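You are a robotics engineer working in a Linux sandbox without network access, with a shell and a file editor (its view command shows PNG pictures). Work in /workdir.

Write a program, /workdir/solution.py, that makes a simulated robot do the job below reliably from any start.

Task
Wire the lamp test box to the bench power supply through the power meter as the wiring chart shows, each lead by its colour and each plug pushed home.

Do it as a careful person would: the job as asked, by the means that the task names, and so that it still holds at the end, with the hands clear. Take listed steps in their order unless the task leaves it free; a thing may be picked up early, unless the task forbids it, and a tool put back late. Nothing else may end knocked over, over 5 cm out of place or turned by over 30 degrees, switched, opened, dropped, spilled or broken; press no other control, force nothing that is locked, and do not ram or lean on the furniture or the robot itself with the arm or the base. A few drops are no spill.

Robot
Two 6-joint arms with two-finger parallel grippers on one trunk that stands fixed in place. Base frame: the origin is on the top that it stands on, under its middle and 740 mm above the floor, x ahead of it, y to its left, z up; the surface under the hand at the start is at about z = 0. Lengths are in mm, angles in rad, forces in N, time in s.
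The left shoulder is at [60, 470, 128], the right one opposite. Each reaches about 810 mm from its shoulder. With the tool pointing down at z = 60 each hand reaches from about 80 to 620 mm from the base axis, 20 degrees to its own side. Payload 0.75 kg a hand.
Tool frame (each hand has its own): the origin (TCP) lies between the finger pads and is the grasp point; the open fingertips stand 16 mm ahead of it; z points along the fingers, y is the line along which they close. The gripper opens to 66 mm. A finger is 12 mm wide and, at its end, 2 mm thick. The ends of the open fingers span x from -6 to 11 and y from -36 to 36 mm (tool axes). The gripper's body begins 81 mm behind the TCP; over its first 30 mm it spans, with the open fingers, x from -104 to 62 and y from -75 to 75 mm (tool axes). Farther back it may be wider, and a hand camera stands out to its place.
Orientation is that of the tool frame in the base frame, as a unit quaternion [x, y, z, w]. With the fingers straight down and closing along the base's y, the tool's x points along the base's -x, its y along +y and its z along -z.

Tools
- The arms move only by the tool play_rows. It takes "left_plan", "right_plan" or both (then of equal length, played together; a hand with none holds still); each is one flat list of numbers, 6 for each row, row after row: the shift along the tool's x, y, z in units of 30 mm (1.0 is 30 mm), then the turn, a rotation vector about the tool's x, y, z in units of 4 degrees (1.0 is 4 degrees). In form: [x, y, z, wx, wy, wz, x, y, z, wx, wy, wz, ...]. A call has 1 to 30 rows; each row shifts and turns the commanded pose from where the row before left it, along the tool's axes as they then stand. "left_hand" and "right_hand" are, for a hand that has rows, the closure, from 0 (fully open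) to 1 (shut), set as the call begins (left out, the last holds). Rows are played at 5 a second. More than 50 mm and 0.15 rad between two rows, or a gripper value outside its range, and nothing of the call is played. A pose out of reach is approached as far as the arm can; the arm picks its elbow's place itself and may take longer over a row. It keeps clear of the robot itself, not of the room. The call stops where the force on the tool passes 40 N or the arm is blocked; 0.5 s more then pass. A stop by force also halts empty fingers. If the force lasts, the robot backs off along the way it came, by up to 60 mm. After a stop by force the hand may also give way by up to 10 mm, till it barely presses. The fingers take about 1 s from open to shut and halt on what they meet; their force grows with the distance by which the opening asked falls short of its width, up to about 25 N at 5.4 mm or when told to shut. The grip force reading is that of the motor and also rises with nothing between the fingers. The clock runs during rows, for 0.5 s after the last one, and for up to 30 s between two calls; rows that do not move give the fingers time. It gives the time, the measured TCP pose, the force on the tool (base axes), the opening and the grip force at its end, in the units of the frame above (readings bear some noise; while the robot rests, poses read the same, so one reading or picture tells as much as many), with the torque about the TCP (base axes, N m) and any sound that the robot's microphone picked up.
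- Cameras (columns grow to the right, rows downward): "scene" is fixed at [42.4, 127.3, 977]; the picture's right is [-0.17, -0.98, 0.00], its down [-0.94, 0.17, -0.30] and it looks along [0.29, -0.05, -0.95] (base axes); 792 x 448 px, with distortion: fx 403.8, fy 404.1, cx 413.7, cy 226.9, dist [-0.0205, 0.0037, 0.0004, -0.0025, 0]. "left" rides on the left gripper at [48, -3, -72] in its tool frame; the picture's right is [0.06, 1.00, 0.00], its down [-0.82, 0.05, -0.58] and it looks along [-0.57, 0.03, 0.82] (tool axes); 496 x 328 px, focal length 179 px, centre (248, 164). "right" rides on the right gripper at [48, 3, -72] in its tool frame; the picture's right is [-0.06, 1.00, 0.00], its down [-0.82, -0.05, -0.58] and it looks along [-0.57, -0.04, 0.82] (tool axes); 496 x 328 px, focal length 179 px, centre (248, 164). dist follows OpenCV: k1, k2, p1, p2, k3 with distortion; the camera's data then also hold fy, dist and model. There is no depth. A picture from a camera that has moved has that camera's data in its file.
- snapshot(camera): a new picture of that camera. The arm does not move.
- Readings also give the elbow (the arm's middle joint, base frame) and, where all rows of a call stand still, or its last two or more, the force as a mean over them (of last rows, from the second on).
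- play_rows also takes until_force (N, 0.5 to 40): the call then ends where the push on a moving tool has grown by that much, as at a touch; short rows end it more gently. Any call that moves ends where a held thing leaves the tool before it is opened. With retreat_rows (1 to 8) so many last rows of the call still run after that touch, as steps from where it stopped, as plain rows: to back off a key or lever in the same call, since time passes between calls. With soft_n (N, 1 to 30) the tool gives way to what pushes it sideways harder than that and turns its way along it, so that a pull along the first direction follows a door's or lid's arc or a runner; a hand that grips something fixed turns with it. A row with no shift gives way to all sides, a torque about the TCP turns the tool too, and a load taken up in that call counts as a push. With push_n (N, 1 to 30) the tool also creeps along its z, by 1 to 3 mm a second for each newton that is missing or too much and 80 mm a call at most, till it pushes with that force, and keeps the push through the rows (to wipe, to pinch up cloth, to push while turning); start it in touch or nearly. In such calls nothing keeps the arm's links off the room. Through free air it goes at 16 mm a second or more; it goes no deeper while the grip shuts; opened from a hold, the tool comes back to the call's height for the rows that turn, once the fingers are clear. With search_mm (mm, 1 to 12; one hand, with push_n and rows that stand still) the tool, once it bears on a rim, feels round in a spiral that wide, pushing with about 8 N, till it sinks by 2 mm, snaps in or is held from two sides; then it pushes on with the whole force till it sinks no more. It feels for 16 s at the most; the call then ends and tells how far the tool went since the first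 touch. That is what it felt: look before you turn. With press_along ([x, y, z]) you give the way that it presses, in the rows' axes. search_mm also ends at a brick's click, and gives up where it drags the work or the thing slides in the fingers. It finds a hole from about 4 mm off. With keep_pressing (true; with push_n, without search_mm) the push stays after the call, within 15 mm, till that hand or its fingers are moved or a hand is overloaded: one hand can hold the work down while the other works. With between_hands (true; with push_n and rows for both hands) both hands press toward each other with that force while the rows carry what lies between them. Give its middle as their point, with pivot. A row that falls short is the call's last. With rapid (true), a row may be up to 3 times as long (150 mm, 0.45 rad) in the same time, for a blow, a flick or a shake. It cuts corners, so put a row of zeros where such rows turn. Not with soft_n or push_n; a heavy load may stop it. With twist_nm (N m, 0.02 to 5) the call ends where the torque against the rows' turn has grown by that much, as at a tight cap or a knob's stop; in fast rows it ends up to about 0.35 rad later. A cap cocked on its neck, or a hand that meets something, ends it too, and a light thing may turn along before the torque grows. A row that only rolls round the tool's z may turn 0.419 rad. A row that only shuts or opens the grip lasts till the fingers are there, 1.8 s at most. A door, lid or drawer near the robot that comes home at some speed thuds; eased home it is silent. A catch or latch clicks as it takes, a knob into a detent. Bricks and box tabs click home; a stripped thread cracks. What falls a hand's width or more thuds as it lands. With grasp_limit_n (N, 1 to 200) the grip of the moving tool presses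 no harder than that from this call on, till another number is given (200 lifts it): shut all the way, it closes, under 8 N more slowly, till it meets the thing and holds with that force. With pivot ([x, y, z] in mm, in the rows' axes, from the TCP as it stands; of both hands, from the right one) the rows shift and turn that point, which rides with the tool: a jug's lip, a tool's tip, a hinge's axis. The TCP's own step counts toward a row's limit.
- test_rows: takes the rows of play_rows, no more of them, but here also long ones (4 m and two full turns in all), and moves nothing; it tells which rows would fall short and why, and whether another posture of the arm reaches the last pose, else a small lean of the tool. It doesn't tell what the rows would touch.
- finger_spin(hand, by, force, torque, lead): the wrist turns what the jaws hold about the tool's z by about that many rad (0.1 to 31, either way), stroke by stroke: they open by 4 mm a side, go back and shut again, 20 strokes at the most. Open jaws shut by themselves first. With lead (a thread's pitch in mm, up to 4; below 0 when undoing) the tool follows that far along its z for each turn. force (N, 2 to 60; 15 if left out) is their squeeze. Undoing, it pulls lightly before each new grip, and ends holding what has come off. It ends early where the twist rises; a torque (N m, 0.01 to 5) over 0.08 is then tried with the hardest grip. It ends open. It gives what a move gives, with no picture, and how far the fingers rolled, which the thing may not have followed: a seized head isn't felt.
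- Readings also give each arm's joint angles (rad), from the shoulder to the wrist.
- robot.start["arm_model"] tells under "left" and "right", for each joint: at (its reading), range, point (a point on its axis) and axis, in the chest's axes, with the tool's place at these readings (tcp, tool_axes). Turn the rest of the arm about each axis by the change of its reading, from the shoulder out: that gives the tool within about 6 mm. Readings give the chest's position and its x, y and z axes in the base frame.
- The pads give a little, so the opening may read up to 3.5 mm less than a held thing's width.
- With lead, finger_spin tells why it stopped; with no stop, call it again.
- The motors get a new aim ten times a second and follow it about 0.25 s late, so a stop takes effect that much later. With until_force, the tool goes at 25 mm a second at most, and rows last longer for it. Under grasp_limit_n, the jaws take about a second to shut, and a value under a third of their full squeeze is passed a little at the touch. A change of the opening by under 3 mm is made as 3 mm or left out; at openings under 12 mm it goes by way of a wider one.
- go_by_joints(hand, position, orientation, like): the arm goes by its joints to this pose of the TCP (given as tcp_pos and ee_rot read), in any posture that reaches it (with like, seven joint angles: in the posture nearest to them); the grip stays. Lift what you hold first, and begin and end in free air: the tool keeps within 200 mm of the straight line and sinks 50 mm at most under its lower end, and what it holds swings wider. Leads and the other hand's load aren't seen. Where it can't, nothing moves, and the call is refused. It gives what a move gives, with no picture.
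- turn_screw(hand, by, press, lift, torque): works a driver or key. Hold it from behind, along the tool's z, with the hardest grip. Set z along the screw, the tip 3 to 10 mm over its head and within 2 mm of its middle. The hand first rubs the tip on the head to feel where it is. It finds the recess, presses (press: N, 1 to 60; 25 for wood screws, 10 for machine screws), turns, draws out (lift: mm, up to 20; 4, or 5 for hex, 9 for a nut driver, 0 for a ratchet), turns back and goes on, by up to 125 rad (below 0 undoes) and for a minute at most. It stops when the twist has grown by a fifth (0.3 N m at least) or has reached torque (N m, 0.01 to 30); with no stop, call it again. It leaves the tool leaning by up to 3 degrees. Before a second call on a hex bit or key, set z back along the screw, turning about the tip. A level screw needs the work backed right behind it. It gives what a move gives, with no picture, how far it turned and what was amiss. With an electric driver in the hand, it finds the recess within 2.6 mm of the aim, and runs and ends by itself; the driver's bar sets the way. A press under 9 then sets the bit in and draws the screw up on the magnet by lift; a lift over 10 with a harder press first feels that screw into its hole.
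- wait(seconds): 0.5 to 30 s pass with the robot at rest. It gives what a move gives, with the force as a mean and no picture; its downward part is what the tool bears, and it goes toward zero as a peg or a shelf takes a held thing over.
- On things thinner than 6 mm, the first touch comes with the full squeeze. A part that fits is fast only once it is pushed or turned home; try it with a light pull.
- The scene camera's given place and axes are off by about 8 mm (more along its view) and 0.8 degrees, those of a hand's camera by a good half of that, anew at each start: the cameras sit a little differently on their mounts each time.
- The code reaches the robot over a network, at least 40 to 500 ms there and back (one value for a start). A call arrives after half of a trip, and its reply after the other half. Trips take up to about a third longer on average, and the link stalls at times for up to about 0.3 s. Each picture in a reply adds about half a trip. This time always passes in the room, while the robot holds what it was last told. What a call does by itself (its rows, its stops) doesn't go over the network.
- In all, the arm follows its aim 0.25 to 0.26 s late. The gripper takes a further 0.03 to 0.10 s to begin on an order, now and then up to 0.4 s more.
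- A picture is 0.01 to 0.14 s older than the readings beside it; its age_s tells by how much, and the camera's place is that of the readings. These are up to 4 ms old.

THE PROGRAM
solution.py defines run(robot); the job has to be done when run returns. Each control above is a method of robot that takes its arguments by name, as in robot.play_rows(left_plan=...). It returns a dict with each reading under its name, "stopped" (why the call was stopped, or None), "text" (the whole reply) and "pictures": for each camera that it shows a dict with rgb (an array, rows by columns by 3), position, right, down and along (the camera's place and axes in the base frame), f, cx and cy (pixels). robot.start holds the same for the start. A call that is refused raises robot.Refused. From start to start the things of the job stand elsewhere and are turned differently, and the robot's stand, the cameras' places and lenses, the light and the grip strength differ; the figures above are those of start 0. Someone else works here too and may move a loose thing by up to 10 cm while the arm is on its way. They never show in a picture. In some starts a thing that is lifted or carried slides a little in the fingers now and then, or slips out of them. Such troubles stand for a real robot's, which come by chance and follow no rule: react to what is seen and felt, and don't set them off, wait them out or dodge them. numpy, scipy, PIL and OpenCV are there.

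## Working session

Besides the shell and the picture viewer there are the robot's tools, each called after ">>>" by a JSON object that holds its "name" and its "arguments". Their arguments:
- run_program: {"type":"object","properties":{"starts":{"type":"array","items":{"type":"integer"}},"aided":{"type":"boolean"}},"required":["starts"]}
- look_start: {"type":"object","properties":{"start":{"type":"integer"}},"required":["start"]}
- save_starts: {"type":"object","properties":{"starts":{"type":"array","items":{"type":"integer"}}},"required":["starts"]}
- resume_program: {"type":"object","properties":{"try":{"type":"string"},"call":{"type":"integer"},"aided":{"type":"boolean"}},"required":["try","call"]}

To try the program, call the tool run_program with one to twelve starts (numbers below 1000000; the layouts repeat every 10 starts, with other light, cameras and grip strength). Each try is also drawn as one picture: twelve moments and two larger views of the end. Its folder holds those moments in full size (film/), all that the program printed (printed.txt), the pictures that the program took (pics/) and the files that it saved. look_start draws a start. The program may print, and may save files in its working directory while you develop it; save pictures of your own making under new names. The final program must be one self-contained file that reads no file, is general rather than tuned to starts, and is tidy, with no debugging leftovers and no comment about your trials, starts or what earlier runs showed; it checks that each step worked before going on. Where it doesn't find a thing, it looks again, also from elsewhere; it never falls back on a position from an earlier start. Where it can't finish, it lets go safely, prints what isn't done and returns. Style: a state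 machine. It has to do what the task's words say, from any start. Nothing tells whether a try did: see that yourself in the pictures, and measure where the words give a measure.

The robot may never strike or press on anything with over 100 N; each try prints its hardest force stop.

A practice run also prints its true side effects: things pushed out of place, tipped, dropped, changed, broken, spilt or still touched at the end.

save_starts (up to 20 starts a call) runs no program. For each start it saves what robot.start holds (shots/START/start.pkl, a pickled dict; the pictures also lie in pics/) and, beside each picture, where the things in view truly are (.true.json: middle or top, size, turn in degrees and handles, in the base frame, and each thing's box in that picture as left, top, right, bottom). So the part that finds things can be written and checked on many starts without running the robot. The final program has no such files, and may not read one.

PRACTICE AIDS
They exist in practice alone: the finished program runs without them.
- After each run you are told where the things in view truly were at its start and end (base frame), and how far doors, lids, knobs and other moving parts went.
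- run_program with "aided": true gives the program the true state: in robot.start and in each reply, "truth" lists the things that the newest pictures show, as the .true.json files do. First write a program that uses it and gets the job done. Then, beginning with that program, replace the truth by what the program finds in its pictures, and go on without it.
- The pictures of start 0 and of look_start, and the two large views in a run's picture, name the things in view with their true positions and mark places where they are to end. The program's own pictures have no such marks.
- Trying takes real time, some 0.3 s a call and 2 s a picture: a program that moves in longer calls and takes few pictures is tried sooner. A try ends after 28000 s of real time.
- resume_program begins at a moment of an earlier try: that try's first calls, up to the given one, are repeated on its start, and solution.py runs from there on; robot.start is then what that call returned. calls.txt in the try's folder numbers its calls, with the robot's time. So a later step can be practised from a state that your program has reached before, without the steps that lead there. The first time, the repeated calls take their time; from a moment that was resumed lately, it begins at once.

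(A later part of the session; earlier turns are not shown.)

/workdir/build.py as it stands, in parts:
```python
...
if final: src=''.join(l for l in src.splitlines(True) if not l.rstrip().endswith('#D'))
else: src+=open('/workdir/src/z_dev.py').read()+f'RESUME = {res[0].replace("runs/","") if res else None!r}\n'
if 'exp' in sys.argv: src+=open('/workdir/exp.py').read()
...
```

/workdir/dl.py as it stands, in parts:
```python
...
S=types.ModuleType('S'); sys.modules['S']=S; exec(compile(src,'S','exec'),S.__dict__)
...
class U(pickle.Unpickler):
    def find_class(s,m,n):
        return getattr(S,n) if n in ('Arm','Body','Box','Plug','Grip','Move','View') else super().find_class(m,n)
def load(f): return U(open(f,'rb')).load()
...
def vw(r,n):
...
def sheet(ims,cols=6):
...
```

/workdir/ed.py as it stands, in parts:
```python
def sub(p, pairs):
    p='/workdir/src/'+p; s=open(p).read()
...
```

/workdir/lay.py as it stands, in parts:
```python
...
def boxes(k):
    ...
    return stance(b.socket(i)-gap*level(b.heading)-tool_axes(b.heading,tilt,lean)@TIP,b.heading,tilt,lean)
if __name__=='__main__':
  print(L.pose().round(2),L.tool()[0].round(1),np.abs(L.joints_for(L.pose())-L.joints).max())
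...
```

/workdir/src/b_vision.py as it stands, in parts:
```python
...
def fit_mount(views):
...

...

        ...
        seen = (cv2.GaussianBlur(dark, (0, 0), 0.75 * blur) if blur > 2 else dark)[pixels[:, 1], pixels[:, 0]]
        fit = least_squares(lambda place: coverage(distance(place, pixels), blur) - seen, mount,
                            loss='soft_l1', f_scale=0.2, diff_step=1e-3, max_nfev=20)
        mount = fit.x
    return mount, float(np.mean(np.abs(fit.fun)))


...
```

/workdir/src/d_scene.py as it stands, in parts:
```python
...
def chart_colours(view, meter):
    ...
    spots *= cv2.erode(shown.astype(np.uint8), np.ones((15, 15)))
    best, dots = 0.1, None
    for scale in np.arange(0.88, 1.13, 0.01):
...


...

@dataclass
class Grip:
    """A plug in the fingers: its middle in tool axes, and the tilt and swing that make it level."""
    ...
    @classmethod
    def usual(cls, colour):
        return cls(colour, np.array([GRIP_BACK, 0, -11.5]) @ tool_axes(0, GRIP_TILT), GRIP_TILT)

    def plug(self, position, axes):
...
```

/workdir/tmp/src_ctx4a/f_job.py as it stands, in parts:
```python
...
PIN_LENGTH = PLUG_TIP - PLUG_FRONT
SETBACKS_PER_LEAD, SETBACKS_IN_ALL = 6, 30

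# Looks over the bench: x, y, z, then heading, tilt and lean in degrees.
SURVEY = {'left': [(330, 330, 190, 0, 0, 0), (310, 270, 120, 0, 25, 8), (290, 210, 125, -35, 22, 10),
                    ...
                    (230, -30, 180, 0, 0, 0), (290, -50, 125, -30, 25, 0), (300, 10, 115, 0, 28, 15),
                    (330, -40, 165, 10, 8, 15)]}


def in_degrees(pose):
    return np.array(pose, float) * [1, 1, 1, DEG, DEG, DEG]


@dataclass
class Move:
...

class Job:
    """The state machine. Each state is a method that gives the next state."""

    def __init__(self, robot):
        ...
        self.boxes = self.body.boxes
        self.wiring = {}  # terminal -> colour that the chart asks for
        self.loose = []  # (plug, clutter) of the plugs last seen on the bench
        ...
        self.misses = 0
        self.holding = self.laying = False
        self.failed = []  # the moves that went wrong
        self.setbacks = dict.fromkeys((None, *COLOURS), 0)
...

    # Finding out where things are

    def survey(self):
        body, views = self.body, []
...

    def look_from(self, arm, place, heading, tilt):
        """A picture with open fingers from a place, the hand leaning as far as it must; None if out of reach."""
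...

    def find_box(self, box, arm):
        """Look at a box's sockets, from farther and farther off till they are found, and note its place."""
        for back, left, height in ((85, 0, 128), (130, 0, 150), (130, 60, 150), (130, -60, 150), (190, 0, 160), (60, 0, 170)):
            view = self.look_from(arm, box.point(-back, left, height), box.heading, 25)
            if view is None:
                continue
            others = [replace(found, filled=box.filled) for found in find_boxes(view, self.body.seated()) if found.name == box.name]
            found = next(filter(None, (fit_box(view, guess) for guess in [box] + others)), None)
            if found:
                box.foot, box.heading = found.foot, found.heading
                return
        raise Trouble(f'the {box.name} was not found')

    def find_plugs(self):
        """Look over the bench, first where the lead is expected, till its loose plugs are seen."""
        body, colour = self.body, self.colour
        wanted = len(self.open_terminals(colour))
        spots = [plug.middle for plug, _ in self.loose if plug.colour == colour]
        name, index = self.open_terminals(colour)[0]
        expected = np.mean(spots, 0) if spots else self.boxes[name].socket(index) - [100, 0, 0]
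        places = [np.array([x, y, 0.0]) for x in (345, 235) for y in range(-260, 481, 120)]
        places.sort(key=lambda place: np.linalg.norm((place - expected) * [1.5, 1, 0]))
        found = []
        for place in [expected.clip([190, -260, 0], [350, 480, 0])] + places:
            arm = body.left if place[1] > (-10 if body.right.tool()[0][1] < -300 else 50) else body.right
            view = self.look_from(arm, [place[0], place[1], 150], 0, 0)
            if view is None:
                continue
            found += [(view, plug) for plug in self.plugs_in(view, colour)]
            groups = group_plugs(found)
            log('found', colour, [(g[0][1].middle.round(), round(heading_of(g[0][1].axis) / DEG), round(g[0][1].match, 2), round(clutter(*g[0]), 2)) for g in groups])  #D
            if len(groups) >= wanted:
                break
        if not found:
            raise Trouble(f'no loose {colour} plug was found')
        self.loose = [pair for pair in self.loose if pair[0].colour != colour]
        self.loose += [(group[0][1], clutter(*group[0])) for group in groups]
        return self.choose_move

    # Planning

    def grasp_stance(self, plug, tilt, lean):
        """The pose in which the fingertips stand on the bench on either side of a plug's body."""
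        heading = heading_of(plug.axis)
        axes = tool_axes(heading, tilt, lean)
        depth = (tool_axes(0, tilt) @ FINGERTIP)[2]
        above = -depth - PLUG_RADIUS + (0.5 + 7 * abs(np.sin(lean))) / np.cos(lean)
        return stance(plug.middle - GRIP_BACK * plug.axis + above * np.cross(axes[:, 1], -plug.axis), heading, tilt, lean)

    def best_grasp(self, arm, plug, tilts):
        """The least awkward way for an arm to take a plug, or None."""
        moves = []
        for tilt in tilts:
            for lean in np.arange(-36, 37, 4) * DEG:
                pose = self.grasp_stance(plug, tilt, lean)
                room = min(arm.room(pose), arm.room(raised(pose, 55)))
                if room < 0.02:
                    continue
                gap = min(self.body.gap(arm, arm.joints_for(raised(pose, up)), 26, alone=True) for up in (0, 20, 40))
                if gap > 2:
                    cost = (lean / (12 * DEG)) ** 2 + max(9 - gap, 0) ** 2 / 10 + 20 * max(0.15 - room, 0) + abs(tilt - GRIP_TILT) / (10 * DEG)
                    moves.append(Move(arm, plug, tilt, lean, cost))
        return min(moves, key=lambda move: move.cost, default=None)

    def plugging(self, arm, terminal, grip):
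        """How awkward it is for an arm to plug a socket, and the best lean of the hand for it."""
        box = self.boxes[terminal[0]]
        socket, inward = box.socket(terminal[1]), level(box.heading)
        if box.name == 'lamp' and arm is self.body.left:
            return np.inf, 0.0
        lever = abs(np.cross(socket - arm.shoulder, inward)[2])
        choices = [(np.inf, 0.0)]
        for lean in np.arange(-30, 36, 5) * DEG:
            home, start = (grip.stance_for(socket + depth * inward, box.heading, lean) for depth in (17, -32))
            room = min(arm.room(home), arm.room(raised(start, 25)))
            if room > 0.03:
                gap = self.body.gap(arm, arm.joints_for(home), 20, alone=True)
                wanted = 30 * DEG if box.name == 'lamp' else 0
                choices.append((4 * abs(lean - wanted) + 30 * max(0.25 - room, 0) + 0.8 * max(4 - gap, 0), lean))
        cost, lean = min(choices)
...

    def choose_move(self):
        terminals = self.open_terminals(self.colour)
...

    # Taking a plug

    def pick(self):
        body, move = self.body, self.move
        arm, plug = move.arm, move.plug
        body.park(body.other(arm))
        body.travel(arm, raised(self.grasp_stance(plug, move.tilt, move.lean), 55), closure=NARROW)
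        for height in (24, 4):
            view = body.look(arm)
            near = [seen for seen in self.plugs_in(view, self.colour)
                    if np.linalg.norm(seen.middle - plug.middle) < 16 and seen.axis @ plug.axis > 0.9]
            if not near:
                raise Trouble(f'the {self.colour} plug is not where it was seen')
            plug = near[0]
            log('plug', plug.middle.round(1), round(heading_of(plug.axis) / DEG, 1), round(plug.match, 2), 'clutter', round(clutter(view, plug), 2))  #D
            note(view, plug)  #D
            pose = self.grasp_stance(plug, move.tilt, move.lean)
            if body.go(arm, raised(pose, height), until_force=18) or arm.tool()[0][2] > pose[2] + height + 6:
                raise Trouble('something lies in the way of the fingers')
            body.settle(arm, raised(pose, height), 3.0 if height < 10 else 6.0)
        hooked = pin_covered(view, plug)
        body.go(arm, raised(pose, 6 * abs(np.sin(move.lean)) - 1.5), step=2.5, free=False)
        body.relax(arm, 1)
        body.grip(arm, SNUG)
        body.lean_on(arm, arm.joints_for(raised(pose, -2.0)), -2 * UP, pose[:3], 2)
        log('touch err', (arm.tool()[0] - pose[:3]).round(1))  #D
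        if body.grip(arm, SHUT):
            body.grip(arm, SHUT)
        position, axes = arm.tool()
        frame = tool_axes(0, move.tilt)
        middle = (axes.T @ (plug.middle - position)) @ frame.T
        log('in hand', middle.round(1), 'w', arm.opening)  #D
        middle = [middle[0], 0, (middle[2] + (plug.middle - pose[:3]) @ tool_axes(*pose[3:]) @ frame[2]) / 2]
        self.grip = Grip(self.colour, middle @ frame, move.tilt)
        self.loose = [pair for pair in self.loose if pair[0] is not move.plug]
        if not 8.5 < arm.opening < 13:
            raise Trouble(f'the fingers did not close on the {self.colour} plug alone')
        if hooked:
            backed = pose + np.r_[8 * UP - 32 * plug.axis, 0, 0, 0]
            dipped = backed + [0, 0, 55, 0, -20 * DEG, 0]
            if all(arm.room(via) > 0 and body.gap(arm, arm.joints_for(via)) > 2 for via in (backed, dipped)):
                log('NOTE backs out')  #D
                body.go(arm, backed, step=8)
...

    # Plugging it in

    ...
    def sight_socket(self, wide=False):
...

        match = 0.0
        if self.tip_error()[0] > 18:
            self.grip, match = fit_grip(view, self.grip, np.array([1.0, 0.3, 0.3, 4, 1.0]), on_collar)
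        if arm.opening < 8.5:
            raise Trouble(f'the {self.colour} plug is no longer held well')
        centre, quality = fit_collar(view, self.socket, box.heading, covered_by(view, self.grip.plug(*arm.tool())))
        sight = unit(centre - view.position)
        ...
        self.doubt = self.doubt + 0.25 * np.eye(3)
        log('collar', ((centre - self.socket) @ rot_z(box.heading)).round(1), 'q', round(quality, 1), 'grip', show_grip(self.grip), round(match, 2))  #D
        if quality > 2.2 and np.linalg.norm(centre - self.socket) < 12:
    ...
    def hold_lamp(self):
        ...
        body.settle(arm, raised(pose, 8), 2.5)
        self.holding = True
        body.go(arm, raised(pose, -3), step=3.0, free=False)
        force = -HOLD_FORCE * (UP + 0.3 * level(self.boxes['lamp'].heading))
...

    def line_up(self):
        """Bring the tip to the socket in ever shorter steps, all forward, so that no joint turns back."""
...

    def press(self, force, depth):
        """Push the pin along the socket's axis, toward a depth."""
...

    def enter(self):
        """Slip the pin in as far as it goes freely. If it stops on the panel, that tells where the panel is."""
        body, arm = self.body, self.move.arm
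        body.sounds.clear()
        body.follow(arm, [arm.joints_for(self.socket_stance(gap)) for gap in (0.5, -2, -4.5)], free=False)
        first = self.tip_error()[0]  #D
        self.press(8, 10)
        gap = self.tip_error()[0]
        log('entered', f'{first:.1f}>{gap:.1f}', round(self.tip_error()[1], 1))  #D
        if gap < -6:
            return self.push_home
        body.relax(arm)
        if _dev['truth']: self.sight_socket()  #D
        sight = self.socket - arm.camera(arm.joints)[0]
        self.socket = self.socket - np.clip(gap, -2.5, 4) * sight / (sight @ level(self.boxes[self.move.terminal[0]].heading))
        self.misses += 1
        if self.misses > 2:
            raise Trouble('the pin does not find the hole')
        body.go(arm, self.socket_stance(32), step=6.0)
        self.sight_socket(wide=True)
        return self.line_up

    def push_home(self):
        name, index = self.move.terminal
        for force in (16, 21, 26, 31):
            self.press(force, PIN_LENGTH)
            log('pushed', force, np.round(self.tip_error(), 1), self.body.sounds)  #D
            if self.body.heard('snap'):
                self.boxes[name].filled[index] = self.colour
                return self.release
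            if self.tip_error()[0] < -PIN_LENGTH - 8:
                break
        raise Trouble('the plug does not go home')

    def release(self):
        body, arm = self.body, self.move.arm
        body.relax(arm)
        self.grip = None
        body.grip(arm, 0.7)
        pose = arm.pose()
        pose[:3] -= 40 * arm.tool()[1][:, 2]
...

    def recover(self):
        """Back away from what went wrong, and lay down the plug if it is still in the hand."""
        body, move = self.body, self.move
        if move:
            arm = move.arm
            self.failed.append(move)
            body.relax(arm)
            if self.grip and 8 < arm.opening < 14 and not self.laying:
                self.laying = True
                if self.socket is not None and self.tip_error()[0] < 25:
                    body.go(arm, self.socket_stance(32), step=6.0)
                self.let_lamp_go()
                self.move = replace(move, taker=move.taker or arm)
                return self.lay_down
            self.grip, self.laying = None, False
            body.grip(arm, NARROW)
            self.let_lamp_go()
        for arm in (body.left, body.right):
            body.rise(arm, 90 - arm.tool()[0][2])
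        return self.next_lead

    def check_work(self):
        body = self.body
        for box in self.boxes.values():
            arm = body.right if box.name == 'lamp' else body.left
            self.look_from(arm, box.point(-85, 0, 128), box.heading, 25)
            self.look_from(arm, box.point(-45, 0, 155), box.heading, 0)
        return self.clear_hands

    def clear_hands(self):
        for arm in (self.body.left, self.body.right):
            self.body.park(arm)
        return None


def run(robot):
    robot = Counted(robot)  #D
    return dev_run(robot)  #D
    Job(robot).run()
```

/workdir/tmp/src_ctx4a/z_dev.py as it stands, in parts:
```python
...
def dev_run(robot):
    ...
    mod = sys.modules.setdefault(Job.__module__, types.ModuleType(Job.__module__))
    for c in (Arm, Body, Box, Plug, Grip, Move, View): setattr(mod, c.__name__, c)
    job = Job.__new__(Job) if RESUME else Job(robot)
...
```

View /workdir/tmp/a.png

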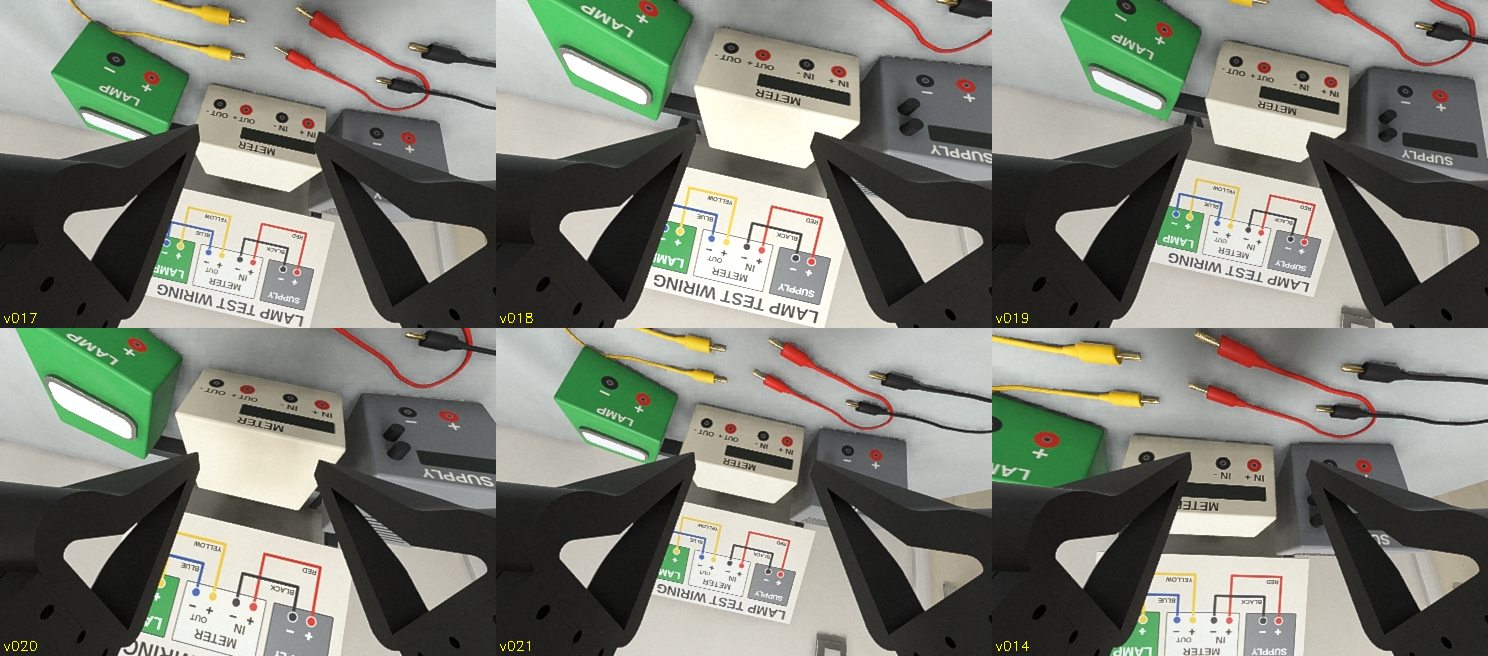

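```bash
cd /workdir && sed -i 's/best, dots = 0.1, None/best, dots = 0.15, None/' src/d_scene.py && python - <<'E'
from ed import sub
sub('f_job.py',[
(("SETBACKS_PER_LEAD,","# Looks over"),'''SETBACKS_PER_LEAD, SETBACKS_IN_ALL = 8, 30
PUSHES = ((15, 2.5), (17, 3.5), (18, 3.5), (23, 3.0), (28, 3.0))  # force, and degrees of rocking
AWKWARD = 5.0  # a plug that is more awkward to take than this is first laid down anew

'''),
('''                    (330, -40, 165, 10, 8, 15)]}
''','''                    (330, -40, 165, 10, 8, 15)]}
SURVEY_SHIFTS = ((0, 0, 0), (-50, -70, 20), (-50, 70, 20))  # for a first, a second and a third round
# Looks at the chart: back from the meter, height, then heading and tilt in degrees.
CHART_LOOKS = ((130, 160, -6, 35), (110, 200, -6, 40), (160, 170, -12, 40), (90, 190, 0, 35),
               (160, 170, 6, 40), (130, 170, -18, 35), (130, 170, 14, 35), (190, 190, 0, 45))
# Looks at a box: back from it, to its left, and height.
BOX_LOOKS = ((85, 0, 128), (130, 0, 150), (130, 60, 150), (130, -60, 150), (190, 0, 160), (60, 0, 170))
'''),
(("@dataclass\nclass Move","class Job:"),'''def left_first(plugs):
    """A lead's loose plugs, the left one first as seen along their pins."""
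    way = sum(plug.axis for plug in plugs)
    return sorted(plugs, key=lambda plug: -np.cross(way, plug.middle)[2])


@dataclass
class Move:
    """A plug to be taken by an arm, either for a socket or to be laid down on a berth."""
    arm: Arm
    plug: Plug
    tilt: float
    lean: float
    cost: float
    terminal: tuple = None
    berth: Plug = None

    def repeats(self, other):
        alike = self.arm is other.arm and self.tilt == other.tilt
        return alike and np.linalg.norm(self.plug.middle - other.plug.middle) < 12


'''),
(("        self.wiring = {}  #","    # Finding out where"),'''        self.bench = Bench(self.body)
        self.wiring = {}  # terminal -> colour that the chart asks for
        self.colour = self.move = self.grip = None
        self.waiting = None  # the lead for which this one is moved out of the way
        self.berths, self.berthed = [], None  # where this lead's plugs are yet to be laid, and the one laid last
        self.shifts = dict.fromkeys(COLOURS, 0)  # how often each lead has been laid down anew
        self.socket = self.doubt = self.lean = None  # the socket aimed at, its covariance, the hand's lean there
        self.misses = self.snaps = self.pops = 0
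        self.hold = None  # the free hand's joint angles and its fingertips' place on the lamp box
        self.laying = False
        self.failed = []  # the moves that went wrong
        self.setbacks = dict.fromkeys((None, *COLOURS), 0)

    def run(self):
        state = self.survey
        while state:
            mark(self, state)  #D
            try:
                state = state()
            except (Trouble, self.body.robot.Refused) as trouble:
                print(f'{state.__name__}: {trouble}')
                log('TROUBLE', state.__name__, trouble)  #D
                self.setbacks[self.colour] += 1
                state = self.recover if sum(self.setbacks.values()) < SETBACKS_IN_ALL + 6 else None
        missing = self.open_terminals() if self.wiring else TERMINALS
        print(f'not done: no plug is home in {missing}' if missing else 'all eight plugs are home')

'''),
(("    def survey(self):","    def look_from("),'''    def look_around(self, arm):
        """One hand's pictures of the bench, from high up first; they also tell where its camera sits."""
        body, views = self.body, []
        body.park(body.other(arm))
        for pose in SURVEY[arm.name]:
            pose = in_degrees(pose) + np.r_[SURVEY_SHIFTS[self.setbacks[None] % 3], 0, 0, 0]
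            if arm.room(pose) > -0.04 and body.gap(arm, arm.joints_for(pose), 66) > 0:
                body.travel(arm, pose, closure=OPEN)
                views.append(body.look(arm))
                for box in find_boxes(views[-1]):
                    self.boxes.setdefault(box.name, box)
        if not views:
            raise Trouble(f'the {arm.name} hand finds no place to look from')
        arm.mount, arm.mount_known = fit_mount(views), True
        log('mount', arm.name, arm.mount.round(1), len(views))  #D
        for view in views:
            view.place()
            view.paint()
        return views

    def survey(self):
        arms = self.body.right, self.body.left
        self.boxes.clear()
        views = [view for arm in arms for view in self.look_around(arm)]
        seen = [(view, box) for view in views for box in find_boxes(view)]
        sockets = []
        for name in BOX_SIZE:
            own = [(view, box) for view, box in seen if box.name == name]
            if not own:
                raise Trouble(f'the {name} was not found')
            middle = min((box for _, box in own), key=lambda box: sum(np.linalg.norm(box.foot - b.foot) for _, b in own))
            self.boxes[name] = middle
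            sockets += [s for view, box in own if np.linalg.norm(box.foot - middle.foot) < 45 for s in socket_sightings(view, box)]
        calibrate(arms, self.boxes, sockets, [])
        sockets = [sighting for view in views for box in self.boxes.values() for sighting in socket_sightings(view, box)]
        found = {view: self.bench.plugs_in(view) for view in views}
        groups = group_plugs([(view, plug) for view in views for plug in found[view]])
        marks = [[(view, view.project(plug.middle)) for view, plug in group] for group in groups if len(group) > 1]
        error = calibrate(arms, self.boxes, sockets, marks)
        log('calib2', len(sockets), [len(m) for m in marks], round(error, 2), *[(np.r_[a.offsets, a.mount_turn] / DEG).round(1) for a in arms], self.boxes)  #D
        if error > 2.0:
            raise Trouble('the pictures of the bench do not fit together')
        for view in sorted(views, key=lambda view: view.position[2]):
            self.bench.note(view, found[view])
        return self.read_chart

    def read_chart(self):
        """Read the chart till two pictures agree."""
        meter, orders = self.boxes['meter'], []
        for back, height, heading, tilt in CHART_LOOKS:
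            view = self.look_from(self.body.left, meter.point(-back, 0, height), heading * DEG, tilt)
            order = view and chart_colours(view, meter)
            if order and order in orders:
                self.wiring = dict(zip(TERMINALS, order))
                return self.next_lead
            orders.append(order)
        raise Trouble('the wiring chart could not be read')

    def open_terminals(self, colour=None):
        """The sockets that still want a plug, from left to right."""
        return [(name, index) for (name, index), wanted in self.wiring.items()
                if index not in self.boxes[name].filled and colour in (None, wanted)]

    def loose_plugs(self, colour):
        return left_first(self.bench.loose[colour][:len(self.open_terminals(colour))])

'''),
(("    def find_box(self","    # Planning"),'''    def find_box(self, box, arm):
        """Look at a box's sockets, from farther and farther off till they are found. Notes its place,
        and gives its sockets' marks. A socket that has lost its plug is open again."""
        for back, left, height in BOX_LOOKS:
            view = self.look_from(arm, box.point(-back, left, height), box.heading, 25)
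            if view is None:
                continue
            others = [replace(found, filled=box.filled) for found in find_boxes(view, self.body.seated()) if found.name == box.name]
            found, marks = next(filter(None, (fit_box(view, guess) for guess in [box] + others)), (None, {}))
            if found:
                box.foot, box.heading = found.foot, found.heading
                for index, (_, plug) in marks.items():
                    if plug is None and index in box.filled:
                        print(f'the {box.filled.pop(index)} plug has come out of the {box.name}')
                return marks
        raise Trouble(f'the {box.name} was not found')

    def find_plugs(self):
        """Look over the bench, first where the lead is expected, till its loose plugs are seen."""
        body, colour = self.body, self.colour
        terminals, spots = self.open_terminals(colour), [plug.middle for plug in self.loose_plugs(colour)]
        expected = np.mean(spots, 0) if spots else self.boxes[terminals[0][0]].socket(terminals[0][1]) - [100, 0, 0]
        places = [np.array([x, y, 0.0]) for x in (345, 235) for y in range(-260, 481, 120)]
        places.sort(key=lambda place: np.linalg.norm((place - expected) * [1.5, 1, 0]))
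        self.bench.forget(colour)
        for place in [expected.clip([190, -260, 0], [350, 480, 0])] + places:
            arm = body.left if place[1] > (-10 if body.right.tool()[0][1] < -300 else 50) else body.right
            view = self.look_from(arm, [place[0], place[1], 150], 0, 0)
            if view:
                self.bench.note(view, self.bench.plugs_in(view))
                log('found', colour, [(p.middle[:2].round(), round(heading_of(p.axis) / DEG), round(p.match, 2), {c: round(v, 2) for c, v in p.clutter.items() if v > 0.01}) for p in self.bench.loose[colour]])  #D
            if len(self.bench.loose[colour]) >= len(terminals):
                break
        if not self.bench.loose[colour]:
            raise Trouble(f'no loose {colour} plug was found')
        return self.choose_shift if self.waiting or self.berths else self.choose_move

'''),
('''    # Planning

''','''    # Planning

    def under_loop(self, colour, points):
        """How far points lie inside the outline that a lead will have when both its plugs are home."""
        ends = [self.boxes[name].plug(index) for (name, index), wanted in self.wiring.items() if wanted == colour]
        corners = np.vstack([ends[0].points(-25, -197), ends[1].points(-197, -25)])
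        part = np.linspace(0, 1, 15)[:, None]
        curve = np.hstack([(1 - part) ** 3, 3 * part * (1 - part) ** 2, 3 * part ** 2 * (1 - part), part ** 3]) @ corners
        outline = np.vstack([ends[0].tip, curve, ends[1].tip])
        return -outside_distance(outline[:, :2], points.reshape(-1, 3)[:, :2]).reshape(points.shape[:-1])

    def blockers(self, colour):
        """The leads that lie on this one's plugs, or whose plugs it would cover."""
        def blocks(other):
            covered = any(self.under_loop(colour, plug.points(-15, 5, 25)).max() > -4 for plug in self.loose_plugs(other))
            return covered or any(plug.clutter.get(other, 0) > 0.04 for plug in self.loose_plugs(colour))

        return [other for other in COLOURS if other != colour and self.loose_plugs(other) and self.shifts[other] < 2 and blocks(other)]

    def next_lead(self):
        """Finish a lead that is begun; else take the one for which least has to be moved out of the way."""
        self.colour = self.move = self.socket = self.waiting = self.berthed = None
        self.berths = []
        if sum(self.setbacks.values()) >= SETBACKS_IN_ALL or self.setbacks[None] > 5:
            return self.clear_hands
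        if not self.wiring:
            return self.survey
        colours = [colour for colour in COLOURS if self.open_terminals(colour) and self.setbacks[colour] < SETBACKS_PER_LEAD]
        if not colours or self.body.heard('pop') > self.pops:
            return self.check_work

        def bother(colour):
            moved = [plug for other in self.blockers(colour) for plug in self.loose_plugs(other)]
            nearness = np.mean([plug.middle[0] for plug in self.loose_plugs(colour)] or [0])
            work = sum(1 + 25 * sum(plug.clutter.values()) for plug in moved) - nearness / 100
            return self.setbacks[colour] // 4, len(self.open_terminals(colour)), work

        log('bother', {colour: (round(bother(colour)[2], 1), *self.blockers(colour)) for colour in colours})  #D
        self.colour = min(colours, key=bother)
        return self.find_plugs

'''),
(("    def best_grasp(","    def plugging("),'''    def grasp(self, arm, plug, tilt):
        """The least awkward way for an arm to take a plug with this tilt, or None."""
        moves = []
        for lean in np.arange(-36, 37, 4) * DEG:
            pose = self.grasp_stance(plug, tilt, lean)
            room, gap = self.leeway(arm, pose)
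            if room > 0.02 and gap > 2:
                cost = (lean / (12 * DEG)) ** 2 + max(9 - gap, 0) ** 2 / 10 + 20 * max(0.15 - room, 0) + abs(tilt - GRIP_TILT) / (15 * DEG)
                moves.append(Move(arm, plug, tilt, lean, cost))
        best = min(moves, key=lambda move: move.cost, default=None)
        return best and replace(best, cost=best.cost + 3 * sum(best.repeats(other) for other in self.failed))

    def leeway(self, arm, pose):
        """The room in the joints and the gap around the hand, from a pose on the bench upward."""
        room = min(arm.room(pose), arm.room(raised(pose, 55)))
        if room < 0:
            return room, 0.0
        return room, min(self.body.gap(arm, arm.joints_for(raised(pose, up)), 26, alone=True) for up in (0, 30))

'''),
(("    def choose_move(","    # Taking a plug"),'''    def pluggers(self, terminal):
        """The arms that can plug a socket, each with how much more awkwardly than the best."""
        efforts = {arm: self.plugging(arm, terminal, Grip.usual(self.colour))[0] for arm in (self.body.left, self.body.right)}
        return {arm: effort - min(efforts.values()) for arm, effort in efforts.items() if np.isfinite(effort)}

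    def choose_move(self):
        blockers = self.blockers(self.colour)
        if blockers:
            self.colour, self.waiting = blockers[0], self.colour
            return self.find_plugs
        terminals, plugs = self.open_terminals(self.colour), self.loose_plugs(self.colour)
        moves = []
        for terminal in terminals:
            for (arm, effort), plug in itertools.product(self.pluggers(terminal).items(), plugs):
                # The other plug stays clear of the boxes if the lead's bend lies on this socket's
                # side, and the lead stays untwisted if its left plug goes to the left socket.
                side = 1 if terminal == terminals[0] else -1
                drawback = 12 * max(side * plug.axis[1] - 0.2, 0) * (len(terminals) == 2)
                drawback += 15 * (len(plugs) == 2 and plugs.index(plug) != terminals.index(terminal))
                move = self.grasp(arm, plug, GRIP_TILT)
                if move:
                    moves.append(replace(move, cost=move.cost + drawback + effort, terminal=terminal))
        self.move = move = min(moves, key=lambda move: move.cost, default=None)
        if move is None or (move.cost > AWKWARD and self.shifts[self.colour] < 4):
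            log('awkward', move and (move.arm.name, round(move.lean / DEG), round(move.cost, 1)))  #D
            return self.choose_shift
        log('move', self.colour, move.arm.name, move.terminal, move.plug.middle.round(), 'tilt', round(move.tilt / DEG), 'lean', round(move.lean / DEG), 'cost', round(move.cost, 1))  #D
        return self.check_box

    def free_berths(self, plugs):
        """Places on the bench for one of a lead's plugs or for both side by side, the best first."""
        colour, terminals = self.colour, self.open_terminals(self.colour)
        sockets = np.array([self.boxes[name].socket(index) for name, index in terminals])
        xs, ys, headings = (grid.ravel() for grid in np.meshgrid(
            np.arange(150, 340, 12), sockets[:, 1].mean() + np.arange(-165, 166, 15), np.arange(-105, 106, 15) * DEG))
        axes = np.column_stack([np.cos(headings), np.sin(headings), 0 * xs])
        sides = np.array([22, -22] if len(plugs) == 2 else [0])
        middles = np.column_stack([xs, ys, 0 * xs + PLUG_RADIUS])[:, None] + sides[:, None] * np.cross(UP, axes)[:, None]

        def points(*along):
            return middles[:, :, None] + np.array(along)[:, None] * axes[:, None, None]

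        bodies, cables = points(-20, 0, 15, 30), points(*range(-40, -65 * len(plugs), -12))
        costs = (24 - self.bench.clearance(colour, bodies)).clip(0).sum((1, 2)) / 8
        costs += (10 - self.bench.clearance(colour, cables)).clip(0).sum((1, 2)) / 25
        for other in set(COLOURS) - {colour}:
            weight = 0.3 if other == self.waiting or not self.open_terminals(other) else 0.01
            costs += weight * (25 + self.under_loop(other, bodies).max((1, 2))).clip(0)
        for plug in self.loose_plugs(colour):
            if plug not in plugs:
                costs += (38 - np.linalg.norm(bodies - plug.middle, axis=-1).min((1, 2))).clip(0)
        for plug in self.body.seated().values():
            if plug.colour == colour:
                span = np.linalg.norm(points(-25)[:, 0, 0] - plug.points(-25), axis=-1)
                costs += (span - 190).clip(0) / 5 + (70 - span).clip(0) / 10
        costs += np.linalg.norm(middles - [plug.middle for plug in plugs], axis=-1).mean(1) / 100
        costs += np.abs(wrap(headings - heading_of(sum(plug.axis for plug in plugs)))) + np.abs(ys - sockets[:, 1].mean()) / 150
        takers = [[arm for arm, effort in self.pluggers(terminal).items() if effort < 2] for terminal in terminals]
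        if len(plugs) < len(terminals):
            takers = [takers[0 if plugs[0].axis[1] < 0 else 1]]
        for best in np.argsort(costs)[:3000]:
            berths = [Plug(colour, middle, axes[best]) for middle in middles[best]]
            if all(any(self.at_ease(arm, self.grasp_stance(berth, GRIP_TILT, 0.0), 0.12) for arm in arms)
                   for berth, arms in zip(berths, takers)):
                yield berths

    def at_ease(self, arm, pose, spare):
        room, gap = self.leeway(arm, pose)
        return room > spare and gap > 9

    def laying_stance(self, arm, grip, berth):
        """A pose that lays a held plug on a berth, or None."""
        poses = (grip.stance_for(berth.tip, heading_of(berth.axis), lean * DEG) for lean in (0, 10, -10, 20, -20))
        return next((pose for pose in poses if self.at_ease(arm, pose, 0.04)), None)

    def choose_shift(self):
        """Choose berths for the lead's loose plugs, unless that is done, and the plug to be laid there next."""
        plugs = self.loose_plugs(self.colour)
        if self.berths:
            plugs, choices = [max(plugs, key=lambda plug: np.linalg.norm(plug.middle - self.berthed.middle))], [self.berths]
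        else:
            self.shifts[self.colour] += 1
            choices = self.free_berths(plugs)
        takes = [sorted(filter(None, (self.grasp(arm, plug, tilt * DEG) for arm in (self.body.left, self.body.right)
                                      for tilt in (-10, 0, 12, 24, 36))), key=lambda move: move.cost) for plug in plugs]
        if not all(takes):
            raise Trouble(f'a {self.colour} plug cannot be reached')
        for berths in choices:
            moves = [next((replace(move, berth=berth) for move in own if move.cost < own[0].cost + 4 and
                           self.laying_stance(move.arm, Grip.usual(self.colour, move.tilt), berth) is not None), None)
                     for own, berth in zip(takes, berths)]
            if all(moves):
                # The plug whose move spreads the lead goes first, so that its cable doesn't cross.
                self.move = move = max(moves, key=lambda move: sum(np.linalg.norm(move.berth.middle - plug.middle)
                                                                   for plug in plugs if plug is not move.plug))
                self.berths = [berth for berth in berths if berth is not move.berth]
                log('move', self.colour, move.arm.name, 'shift', move.plug.middle.round(), 'tilt', round(move.tilt / DEG), 'lean', round(move.lean / DEG), 'cost', round(move.cost, 1))  #D
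                return self.pick
        raise Trouble(f'there is no free place for the {self.colour} lead')

    def check_box(self):
        """The box may have been moved since it was last seen."""
        box = self.boxes[self.move.terminal[0]]
        before = box.foot, len(box.filled)
        self.find_box(box, self.move.arm)
        return self.pick if np.linalg.norm(box.foot - before[0]) < 15 and len(box.filled) == before[1] else self.next_lead

'''),
(("    def pick(self):","    # Plugging it in"),'''    def pick(self):
        """Come down over the plug in two steps, looking before each."""
        body, move = self.body, self.move
        arm, plug = move.arm, move.plug
        body.park(body.other(arm))
        body.travel(arm, raised(self.grasp_stance(plug, move.tilt, move.lean), 55), closure=NARROW)
        for height in (24, 4):
            view = body.look(arm)
            seen = fit_lying_plug(view, plug)
            if seen.match < 0.7:
                seen = min(self.bench.plugs_in(view, [self.colour]), key=lambda other: np.linalg.norm(other.middle - plug.middle), default=seen)
            log('plug', seen.middle.round(1), round(heading_of(seen.axis) / DEG, 1), round(seen.match, 2), 'clutter', round(sum(clutter(view, seen).values()), 2))  #D
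            note(view, seen)  #D
            if seen.match < 0.6 or np.linalg.norm(seen.middle - plug.middle) > 18 or seen.axis @ plug.axis < 0.9:
                raise Trouble(f'the {self.colour} plug is not where it was seen')
            plug, pose = seen, self.grasp_stance(seen, move.tilt, move.lean)
            if body.go(arm, raised(pose, height), until_force=18) or body.settle(arm, raised(pose, height), 3.0 if height < 10 else 6.0) > 7:
                raise Trouble('something lies in the way of the fingers')
        self.move = replace(move, plug=plug)
        hanging = {home.colour for home in body.seated().values()}
        self.hooked = any(cable_share(view, plug, range(8, 56 if colour in hanging else 30), (-9, -7, 7, 9), colour) > 0.03
                          for colour in COLOURS if colour != self.colour)
        return self.take_hold

    def take_hold(self):
        """Set the fingertips on the bench and shut them."""
        body, move = self.body, self.move
        arm, plug = move.arm, move.plug
        pose = self.grasp_stance(plug, move.tilt, move.lean)
        body.go(arm, raised(pose, 6 * abs(np.sin(move.lean)) - 1.5), step=2.5, free=False)
        body.relax(arm, 1)
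        body.grip(arm, SNUG)
        body.lean_on(arm, arm.joints_for(raised(pose, -2.0)), -2 * UP, pose[:3], 2)
        off = (arm.tool()[0] - pose[:3]) @ rot_z(pose[3])
        log('touch err', off.round(1))  #D
        if abs(off[1]) > 4.5 or off[2] > 6.5:
            raise Trouble('a finger has landed on something')
        if body.grip(arm, SHUT):
            body.grip(arm, SHUT)
        position, axes = arm.tool()
        frame = tool_axes(0, move.tilt)
        middle = (axes.T @ (plug.middle - position)) @ frame.T
        log('in hand', middle.round(1), 'w', arm.opening)  #D
        middle = [middle[0], 0, (middle[2] + (plug.middle - pose[:3]) @ tool_axes(*pose[3:]) @ frame[2]) / 2]
        if not 8.5 < arm.opening < 13:
            raise Trouble(f'the fingers did not close on the {self.colour} plug alone')
        self.grip = Grip(self.colour, middle @ frame, move.tilt)
        self.bench.loose[self.colour] = [other for other in self.bench.loose[self.colour] if np.linalg.norm(other.middle - plug.middle) > 20]
        return self.lift

    def lift(self):
        """Lift the plug, first drawing its pin out from under any cable, and see how it lies in the fingers."""
        body, move = self.body, self.move
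        arm, pose = move.arm, self.grasp_stance(move.plug, move.tilt, move.lean)
        if self.hooked:
            backed = pose + np.r_[8 * UP - 32 * move.plug.axis, 0, 0, 0]
            dipped = backed + [0, 0, 55, 0, -20 * DEG, 0]
            if all(arm.room(via) > 0 and body.gap(arm, arm.joints_for(via)) > 2 for via in (backed, dipped)):
                log('NOTE backs out')  #D
                body.go(arm, backed, step=8)
                body.go(arm, dipped, step=10)
        if arm.tool()[0][2] < 50:
            body.go(arm, raised(pose, 55), step=8)
        self.check_grip(body.look(arm), np.array([1.5, 0.5, 0.6, 3, 1.5]))
        return self.lay_down if move.berth else self.carry

    def check_grip(self, view, spread, hidden=None):
        """Measure how the plug lies in the fingers, allowing for more if it has slid."""
        arm = self.move.arm
        if arm.opening < 8.5:
            raise Trouble(f'the {self.colour} plug has slipped from the fingers')
        self.grip, quality = fit_grip(view, self.grip, spread, hidden)
        log('grip', show_grip(self.grip), round(quality, 2))  #D
        note(view, self.grip.plug(*arm.tool()))  #D

    def lay_down(self):
        """Lay the plug on its berth; if it has none, on a free place near where it lay."""
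        body, move = self.body, self.move
        arm, self.laying = move.arm, True
        berths = itertools.chain([move.berth] if move.berth else [], (berths[0] for berths in self.free_berths([move.plug])))
        for berth in berths:
            pose = self.laying_stance(arm, self.grip, berth)
            if pose is not None and body.route(arm, raised(pose, 45), 22.0, self.grip):
                break
        else:
            raise Trouble('there is no place to lay the plug down')
        log('lay', berth.middle, round(heading_of(berth.axis) / DEG))  #D
        body.travel(arm, raised(pose, 45), self.grip)
        body.go(arm, raised(pose, 1), step=8, free=False)
        body.relax(arm, 1)
        body.grip(arm, NARROW)
        self.grip, self.laying, self.berthed = None, False, berth
        body.go(arm, raised(pose, 60))
        self.bench.loose[self.colour].insert(0, berth)
        return self.find_plugs if self.berths else self.next_lead

'''),
('''        match = 0.0
        if self.tip_error()[0] > 18:
            self.grip, match = fit_grip(view, self.grip, np.array([1.0, 0.3, 0.3, 4, 1.0]), on_collar)
        if arm.opening < 8.5:
            raise Trouble(f'the {self.colour} plug is no longer held well')
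''','''        if self.tip_error()[0] > 18 or arm.opening < 8.5:
            self.check_grip(view, np.array([1.0, 0.3, 0.3, 4, 1.0]), on_collar)
'''),
(", 'grip', show_grip(self.grip), round(match, 2))  #D",")  #D"),
(("        self.holding = True\n","    def line_up("),'''        self.hold = raised(pose, -3), spot
        self.press_lamp()
        return self.line_up

    def press_lamp(self):
        body, arm, (pose, spot) = self.body, self.body.left, self.hold
        body.go(arm, pose, step=3.0, free=False)
        force = -HOLD_FORCE * (UP + 0.3 * level(self.boxes['lamp'].heading))
        body.lean_on(arm, arm.joints_for(pose), force, spot, 6, still=2)
        log('holding', (arm.tool()[0] - pose[:3]).round(1), arm.force)  #D

    def let_lamp_go(self):
        body, arm = self.body, self.body.left
        if self.hold:
            self.hold = None
            body.relax(arm)
            body.rise(arm, 35)
            body.park(arm)

'''),
(("    def press(self","    def release("),'''    def enter(self):
        """Slip the pin in as far as it goes freely. If it stops on the panel, that tells where the panel is."""
        body, arm = self.body, self.move.arm
        inward = level(self.boxes[self.move.terminal[0]].heading)
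        self.snaps = body.heard('snap')
        body.follow(arm, [arm.joints_for(self.socket_stance(gap)) for gap in (0.5, -2, -4.5)], free=False)
        first = self.tip_error()[0]  #D
        body.lean_on(arm, arm.joints_for(self.socket_stance(-10)), 8 * inward, self.socket + 10 * inward, 5, still=2)
        gap = self.tip_error()[0]
        log('entered', f'{first:.1f}>{gap:.1f}', round(self.tip_error()[1], 1))  #D
        if gap < -6:
            return self.push_home
        sight = self.socket - arm.camera(arm.joints)[0]
        self.socket = self.socket - np.clip(gap, -2.5, 4) * sight / (sight @ inward)
        return self.back_off

    def back_off(self):
        """Draw the pin back, to aim anew."""
        body, arm = self.body, self.move.arm
        body.relax(arm)
        self.misses += 1
        if self.misses > 2:
            raise Trouble(f'the {self.colour} plug does not go home')
        body.go(arm, self.socket_stance(32), step=6.0)
        self.sight_socket(wide=True)
        return self.line_up

    def push_home(self):
        """Push along the socket's axis till the plug snaps home, rocking it so that it cannot wedge."""
        body, arm, (name, index) = self.body, self.move.arm, self.move.terminal
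        inward, home = level(self.boxes[name].heading), self.socket_stance(-PIN_LENGTH)
        for force, degrees in PUSHES:
            aims = []
            for row in range(20):
                angle = degrees * DEG * min(1, row / 4, (19 - row) / 3)
                joints = arm.joints_for(turned_about(home, self.socket + 11 * inward, angle * np.cos(0.75 * row), angle * np.sin(0.75 * row)))
                aims.append(joints + arm.lag + arm.bracing(joints, min(1, (row + 2) / 4) * force * inward, self.socket + PIN_LENGTH * inward))
            stopped = body.play(arm, aims, still=0)
            log('pushed', force, np.round(self.tip_error(), 1), 'snap' * (body.heard('snap') > self.snaps))  #D
            if body.heard('snap') > self.snaps:
                self.boxes[name].filled[index] = self.colour
                return self.release
            if self.tip_error()[0] < -PIN_LENGTH - 8 or arm.opening < 8.5:
                break
            if stopped and self.hold:
                self.press_lamp()
        return self.back_off

'''),
(("    def recover(self):","    def clear_hands("),'''    def recover(self):
        """Back away from what went wrong, and lay down the plug if it is still in the hand."""
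        body, move = self.body, self.move
        self.berths = []
        if move:
            arm = move.arm
            self.failed.append(move)
            body.relax(arm)
            if self.grip and 8 < arm.opening < 14 and not self.laying:
                self.laying = True
                if self.socket is not None and self.tip_error()[0] < 25:
                    body.go(arm, self.socket_stance(32), step=6.0)
                self.let_lamp_go()
                return self.lay_down
            self.grip, self.laying = None, False
            body.grip(arm, NARROW)
            self.let_lamp_go()
        for arm in (body.left, body.right):
            body.rise(arm, 90 - arm.tool()[0][2])
        return self.next_lead

    def check_work(self):
        """See that every plug still stands in its socket. After a pop, one that stands out is pushed home anew."""
        body, wanted = self.body, len(self.open_terminals())
        popped, self.pops = body.heard('pop') > self.pops, body.heard('pop')
        standing_out = {}
        for box in self.boxes.values():
            if box.filled:
                for index, (place, plug) in self.find_box(box, body.right if box.name == 'lamp' else body.left).items():
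                    if plug:
                        standing_out[box.name, index] = (box.socket(index) - place) @ level(box.heading)
        log('standing out', np.round(list(standing_out.values()), 1), len(body.seated()))  #D
        terminal = max(standing_out, key=standing_out.get, default=None)
        if popped and len(self.open_terminals()) == wanted and terminal and standing_out[terminal] > 3:
            box = self.boxes[terminal[0]]
            self.colour, plug = box.filled[terminal[1]], box.plug(terminal[1])
            del box.filled[terminal[1]]
            arm, _ = min(self.pluggers(terminal).items(), key=lambda pair: pair[1])
            self.move = Move(arm, plug, GRIP_TILT, 0.0, 0.0, terminal)
            return self.retake
        return self.next_lead if any(self.open_terminals(colour) and self.setbacks[colour] < SETBACKS_PER_LEAD for colour in COLOURS) else self.clear_hands

    def retake(self):
        """Take a plug that hangs loose in its socket, and draw it out."""
        body, arm, (name, index) = self.body, self.move.arm, self.move.terminal
        self.grip, self.socket = Grip.usual(self.colour), self.boxes[name].socket(index)
        self.lean = self.plugging(arm, (name, index), self.grip)[1]
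        pose = self.socket_stance(-10)
        above = pose - np.r_[40 * tool_axes(*pose[3:])[:, 2], 0, 0, 0]
        body.park(body.other(arm))
        body.travel(arm, above, closure=NARROW)
        body.go(arm, pose, step=6.0, until_force=18)
        body.settle(arm, pose, 2.0)
        body.grip(arm, SHUT)
        body.go(arm, self.socket_stance(32), step=6.0)
        self.check_grip(body.look(arm), np.array([3.0, 0.5, 2.0, 3, 1.5]))
        return self.carry

'''),
("        self.laying = False\n        self.failed","        self.hooked = self.laying = False\n        self.failed"),
])
sub('d_scene.py',[
('''    def usual(cls, colour):
        return cls(colour, np.array([GRIP_BACK, 0, -11.5]) @ tool_axes(0, GRIP_TILT), GRIP_TILT)
''','''    def usual(cls, colour, tilt=GRIP_TILT):
        frame = tool_axes(0, tilt)
        return cls(colour, np.array([GRIP_BACK, 0, (frame @ FINGERTIP)[2] + PLUG_RADIUS - 0.5]) @ frame, tilt)
'''),
])
sub('b_vision.py',[
('''        fit = least_squares(lambda place: coverage(distance(place, pixels), blur) - seen, mount,
                            loss='soft_l1', f_scale=0.2, diff_step=1e-3, max_nfev=20)
        mount = fit.x
    return mount, float(np.mean(np.abs(fit.fun)))
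''','''        mount = least_squares(lambda place: coverage(distance(place, pixels), blur) - seen, mount,
                              loss='soft_l1', f_scale=0.2, diff_step=1e-3, max_nfev=20).x
    return mount
''')])
sub('z_dev.py',[("Move, View)","Move, View, Bench)")])
E
sed -i "s/'Move','View')/'Move','View','Bench')/" dl.py; python build.py; python - <<'E'
from dl import *
print(sg(Grip.usual('red')))
E
grep -h "calib2" runs/021*/log.txt | grep -o "\] [0-9.]* \[" | tr '\n' ' '; grep -h "touch err" runs/021*/log.txt | tr -d '[]' | awk '{print $5}' | sort -n | uniq -c | awk '{printf "%s:%s ",$2,$1}'
```

```text
1922 lines
(array([  6. ,   0. , -12.1]), 24.0, 0.0)
] 0.22 [ ] 0.2 [ ] 0.22 [ ] 0.29 [ ] 0.29 [ ] 0.33 [ ] 0.23 [ ] 0.38 [ ] 0.27 [ ] 0.29 [ ] 0.27 [ -1.:1 -0.8:1 -0.7:2 -0.6:1 -0.5:1 -0.4:1 -0.3:1 -0.2:1 -0.1:1 0.:1 0.1:2 0.2:4 0.3:7 0.4:5 0.5:3 0.6:1 0.7:4 0.8:4 0.9:2 1.:3 1.1:2 1.2:2 1.3:5 1.4:4 1.5:1 1.6:2 2.:3 2.1:1 2.2:3 2.3:1 2.4:1 2.5:1 2.9:2 3.2:1 3.3:1 3.4:1 3.8:1 4.3:1 4.8:1 5.9:1 
```

```bash
cd /workdir && sed -i 's/(frame @ FINGERTIP)\[2\] + PLUG_RADIUS - 0.5\]/(frame @ FINGERTIP)[2] + PLUG_RADIUS]/' src/d_scene.py && cat > t23.py <<'E'
from dl import *
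import time,multiprocessing as mp
def build(r):
    o=state(r,38); j=Job.__new__(Job); b=o.body; b.sounds=[]
    j.body=b; j.boxes=b.boxes; j.bench=Bench(b); j.wiring=dict(zip(TERMINALS,'red black red black yellow blue yellow blue'.split()))
    j.shifts=dict.fromkeys(COLOURS,0); j.failed=[]; j.setbacks=dict.fromkeys((None,*COLOURS),0); j.pops=0
    vs=[vw(r,n) for n in range(1,17)]
    for v in vs: v.arm=getattr(b,v.arm.name); v.place(); v.paint()
    for v in sorted(vs,key=lambda v:v.position[2]): j.bench.note(v,j.bench.plugs_in(v))
    return j
C=dict(red=(0,0,220),black=(0,0,0),yellow=(0,190,230),blue=(220,80,0))
def px(p): return tuple(np.rint([(500-p[1])*.7,(470-p[0])*.7]).astype(int).tolist())
def one(s):
    r=f'021_start{s}'; f=f'tmp/plan{s}.pkl'
    if not os.path.exists(f): pickle.dump(build(r).__dict__,open(f,'wb'))
    j=Job.__new__(Job); j.__dict__.update(load(f)); out=[]; S.log=lambda *a:None
    im=np.full((270,540,3),255,np.uint8)
    for c in COLOURS:
        for p in BENCH[j.bench.cables[c]]: cv2.circle(im,px(p),0,[(v+255)//2 for v in C[c]],-1)
        cs,_=cv2.findContours((j.under_loop(c,BENCH)>0).astype(np.uint8),cv2.RETR_LIST,cv2.CHAIN_APPROX_NONE)
        for q in cs[0][::4,0]: cv2.circle(im,px(BENCH[q[1],q[0]]),0,C[c],-1)
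    st=j.next_lead
    for k in range(90):
        n=st.__name__
        if n=='find_plugs': st=j.choose_shift if j.waiting or j.berths else j.choose_move; continue
        if n in('check_box','pick'):
            m=j.move; j.bench.loose[j.colour].remove(m.plug)
            if m.berth:
                out.append(f'{j.colour[:3]}>{m.arm.name[0]}{m.berth.middle[:2].round().astype(int)}{heading_of(m.berth.axis)/DEG:.0f}(t{m.tilt/DEG:.0f},l{m.lean/DEG:.0f})'); j.bench.loose[j.colour].insert(0,m.berth); j.berthed=m.berth
                cv2.arrowedLine(im,px(m.berth.points(-25)[0]),px(m.berth.tip),C[j.colour],2); cv2.line(im,px(m.plug.middle),px(m.berth.middle),C[j.colour],1)
                if not j.berths:
                    j.bench.cables[j.colour][:]=False
                    for p in j.bench.loose[j.colour]:
                        for q in p.points(*range(-150,30,2)): j.bench.cables[j.colour]|=np.linalg.norm(BENCH-q,axis=-1)<4
                    for c in COLOURS:
                        for p in j.bench.loose[c]: p.clutter[j.colour]=0
                st=j.find_plugs if j.berths else j.next_lead
            else:
                out.append(f'{j.colour[:3]}:{m.arm.name[0]}{m.terminal[0][0]}(l{m.lean/DEG:.0f})'); j.boxes[m.terminal[0]].filled[m.terminal[1]]=j.colour; st=j.next_lead
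                if not j.open_terminals(j.colour):
                    j.bench.cables[j.colour][:]=False
                    for c in COLOURS:
                        for p in j.bench.loose[c]: p.clutter[j.colour]=0
            continue
        if n=='check_work': break
        t=time.time()
        try: st=st()
        except Trouble as e: out.append('T:'+str(e)); j.setbacks[j.colour]+=1; st=j.next_lead
        if time.time()-t>5: out.append(f'[{time.time()-t:.0f}s]')
    cv2.putText(im,str(s),(5,20),0,.6,(0,0,0),2)
    return f'{s} '+' '.join(out),im
if __name__=='__main__':
    R=mp.Pool(5).map(one,(10,11,22,13,14,15,16,17,18,19))
    for t,_ in R: print(t)
    sheet([i for _,i in R],3)
E
nproc; time python t23.py
```

```text
2multiprocessing.pool.RemoteTraceback: 
"""
Traceback (most recent call last):
  File "/workdir/t23.py", line 47, in one
    try: st=st()
            ~~^^
  File "S", line 1485, in choose_shift
  File "S", line 1453, in free_berths
ValueError: operands could not be broadcast together with shapes (5520,1,3) (0,) 
"""

The above exception was the direct cause of the following exception:

Traceback (most recent call last):
  File "/workdir/t23.py", line 53, in <module>
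    R=mp.Pool(5).map(one,(10,11,22,13,14,15,16,17,18,19))
ValueError: operands could not be broadcast together with shapes (5520,1,3) (0,) 

real	1m13.888s
user	2m19.713s
sys	0m4.666s
```

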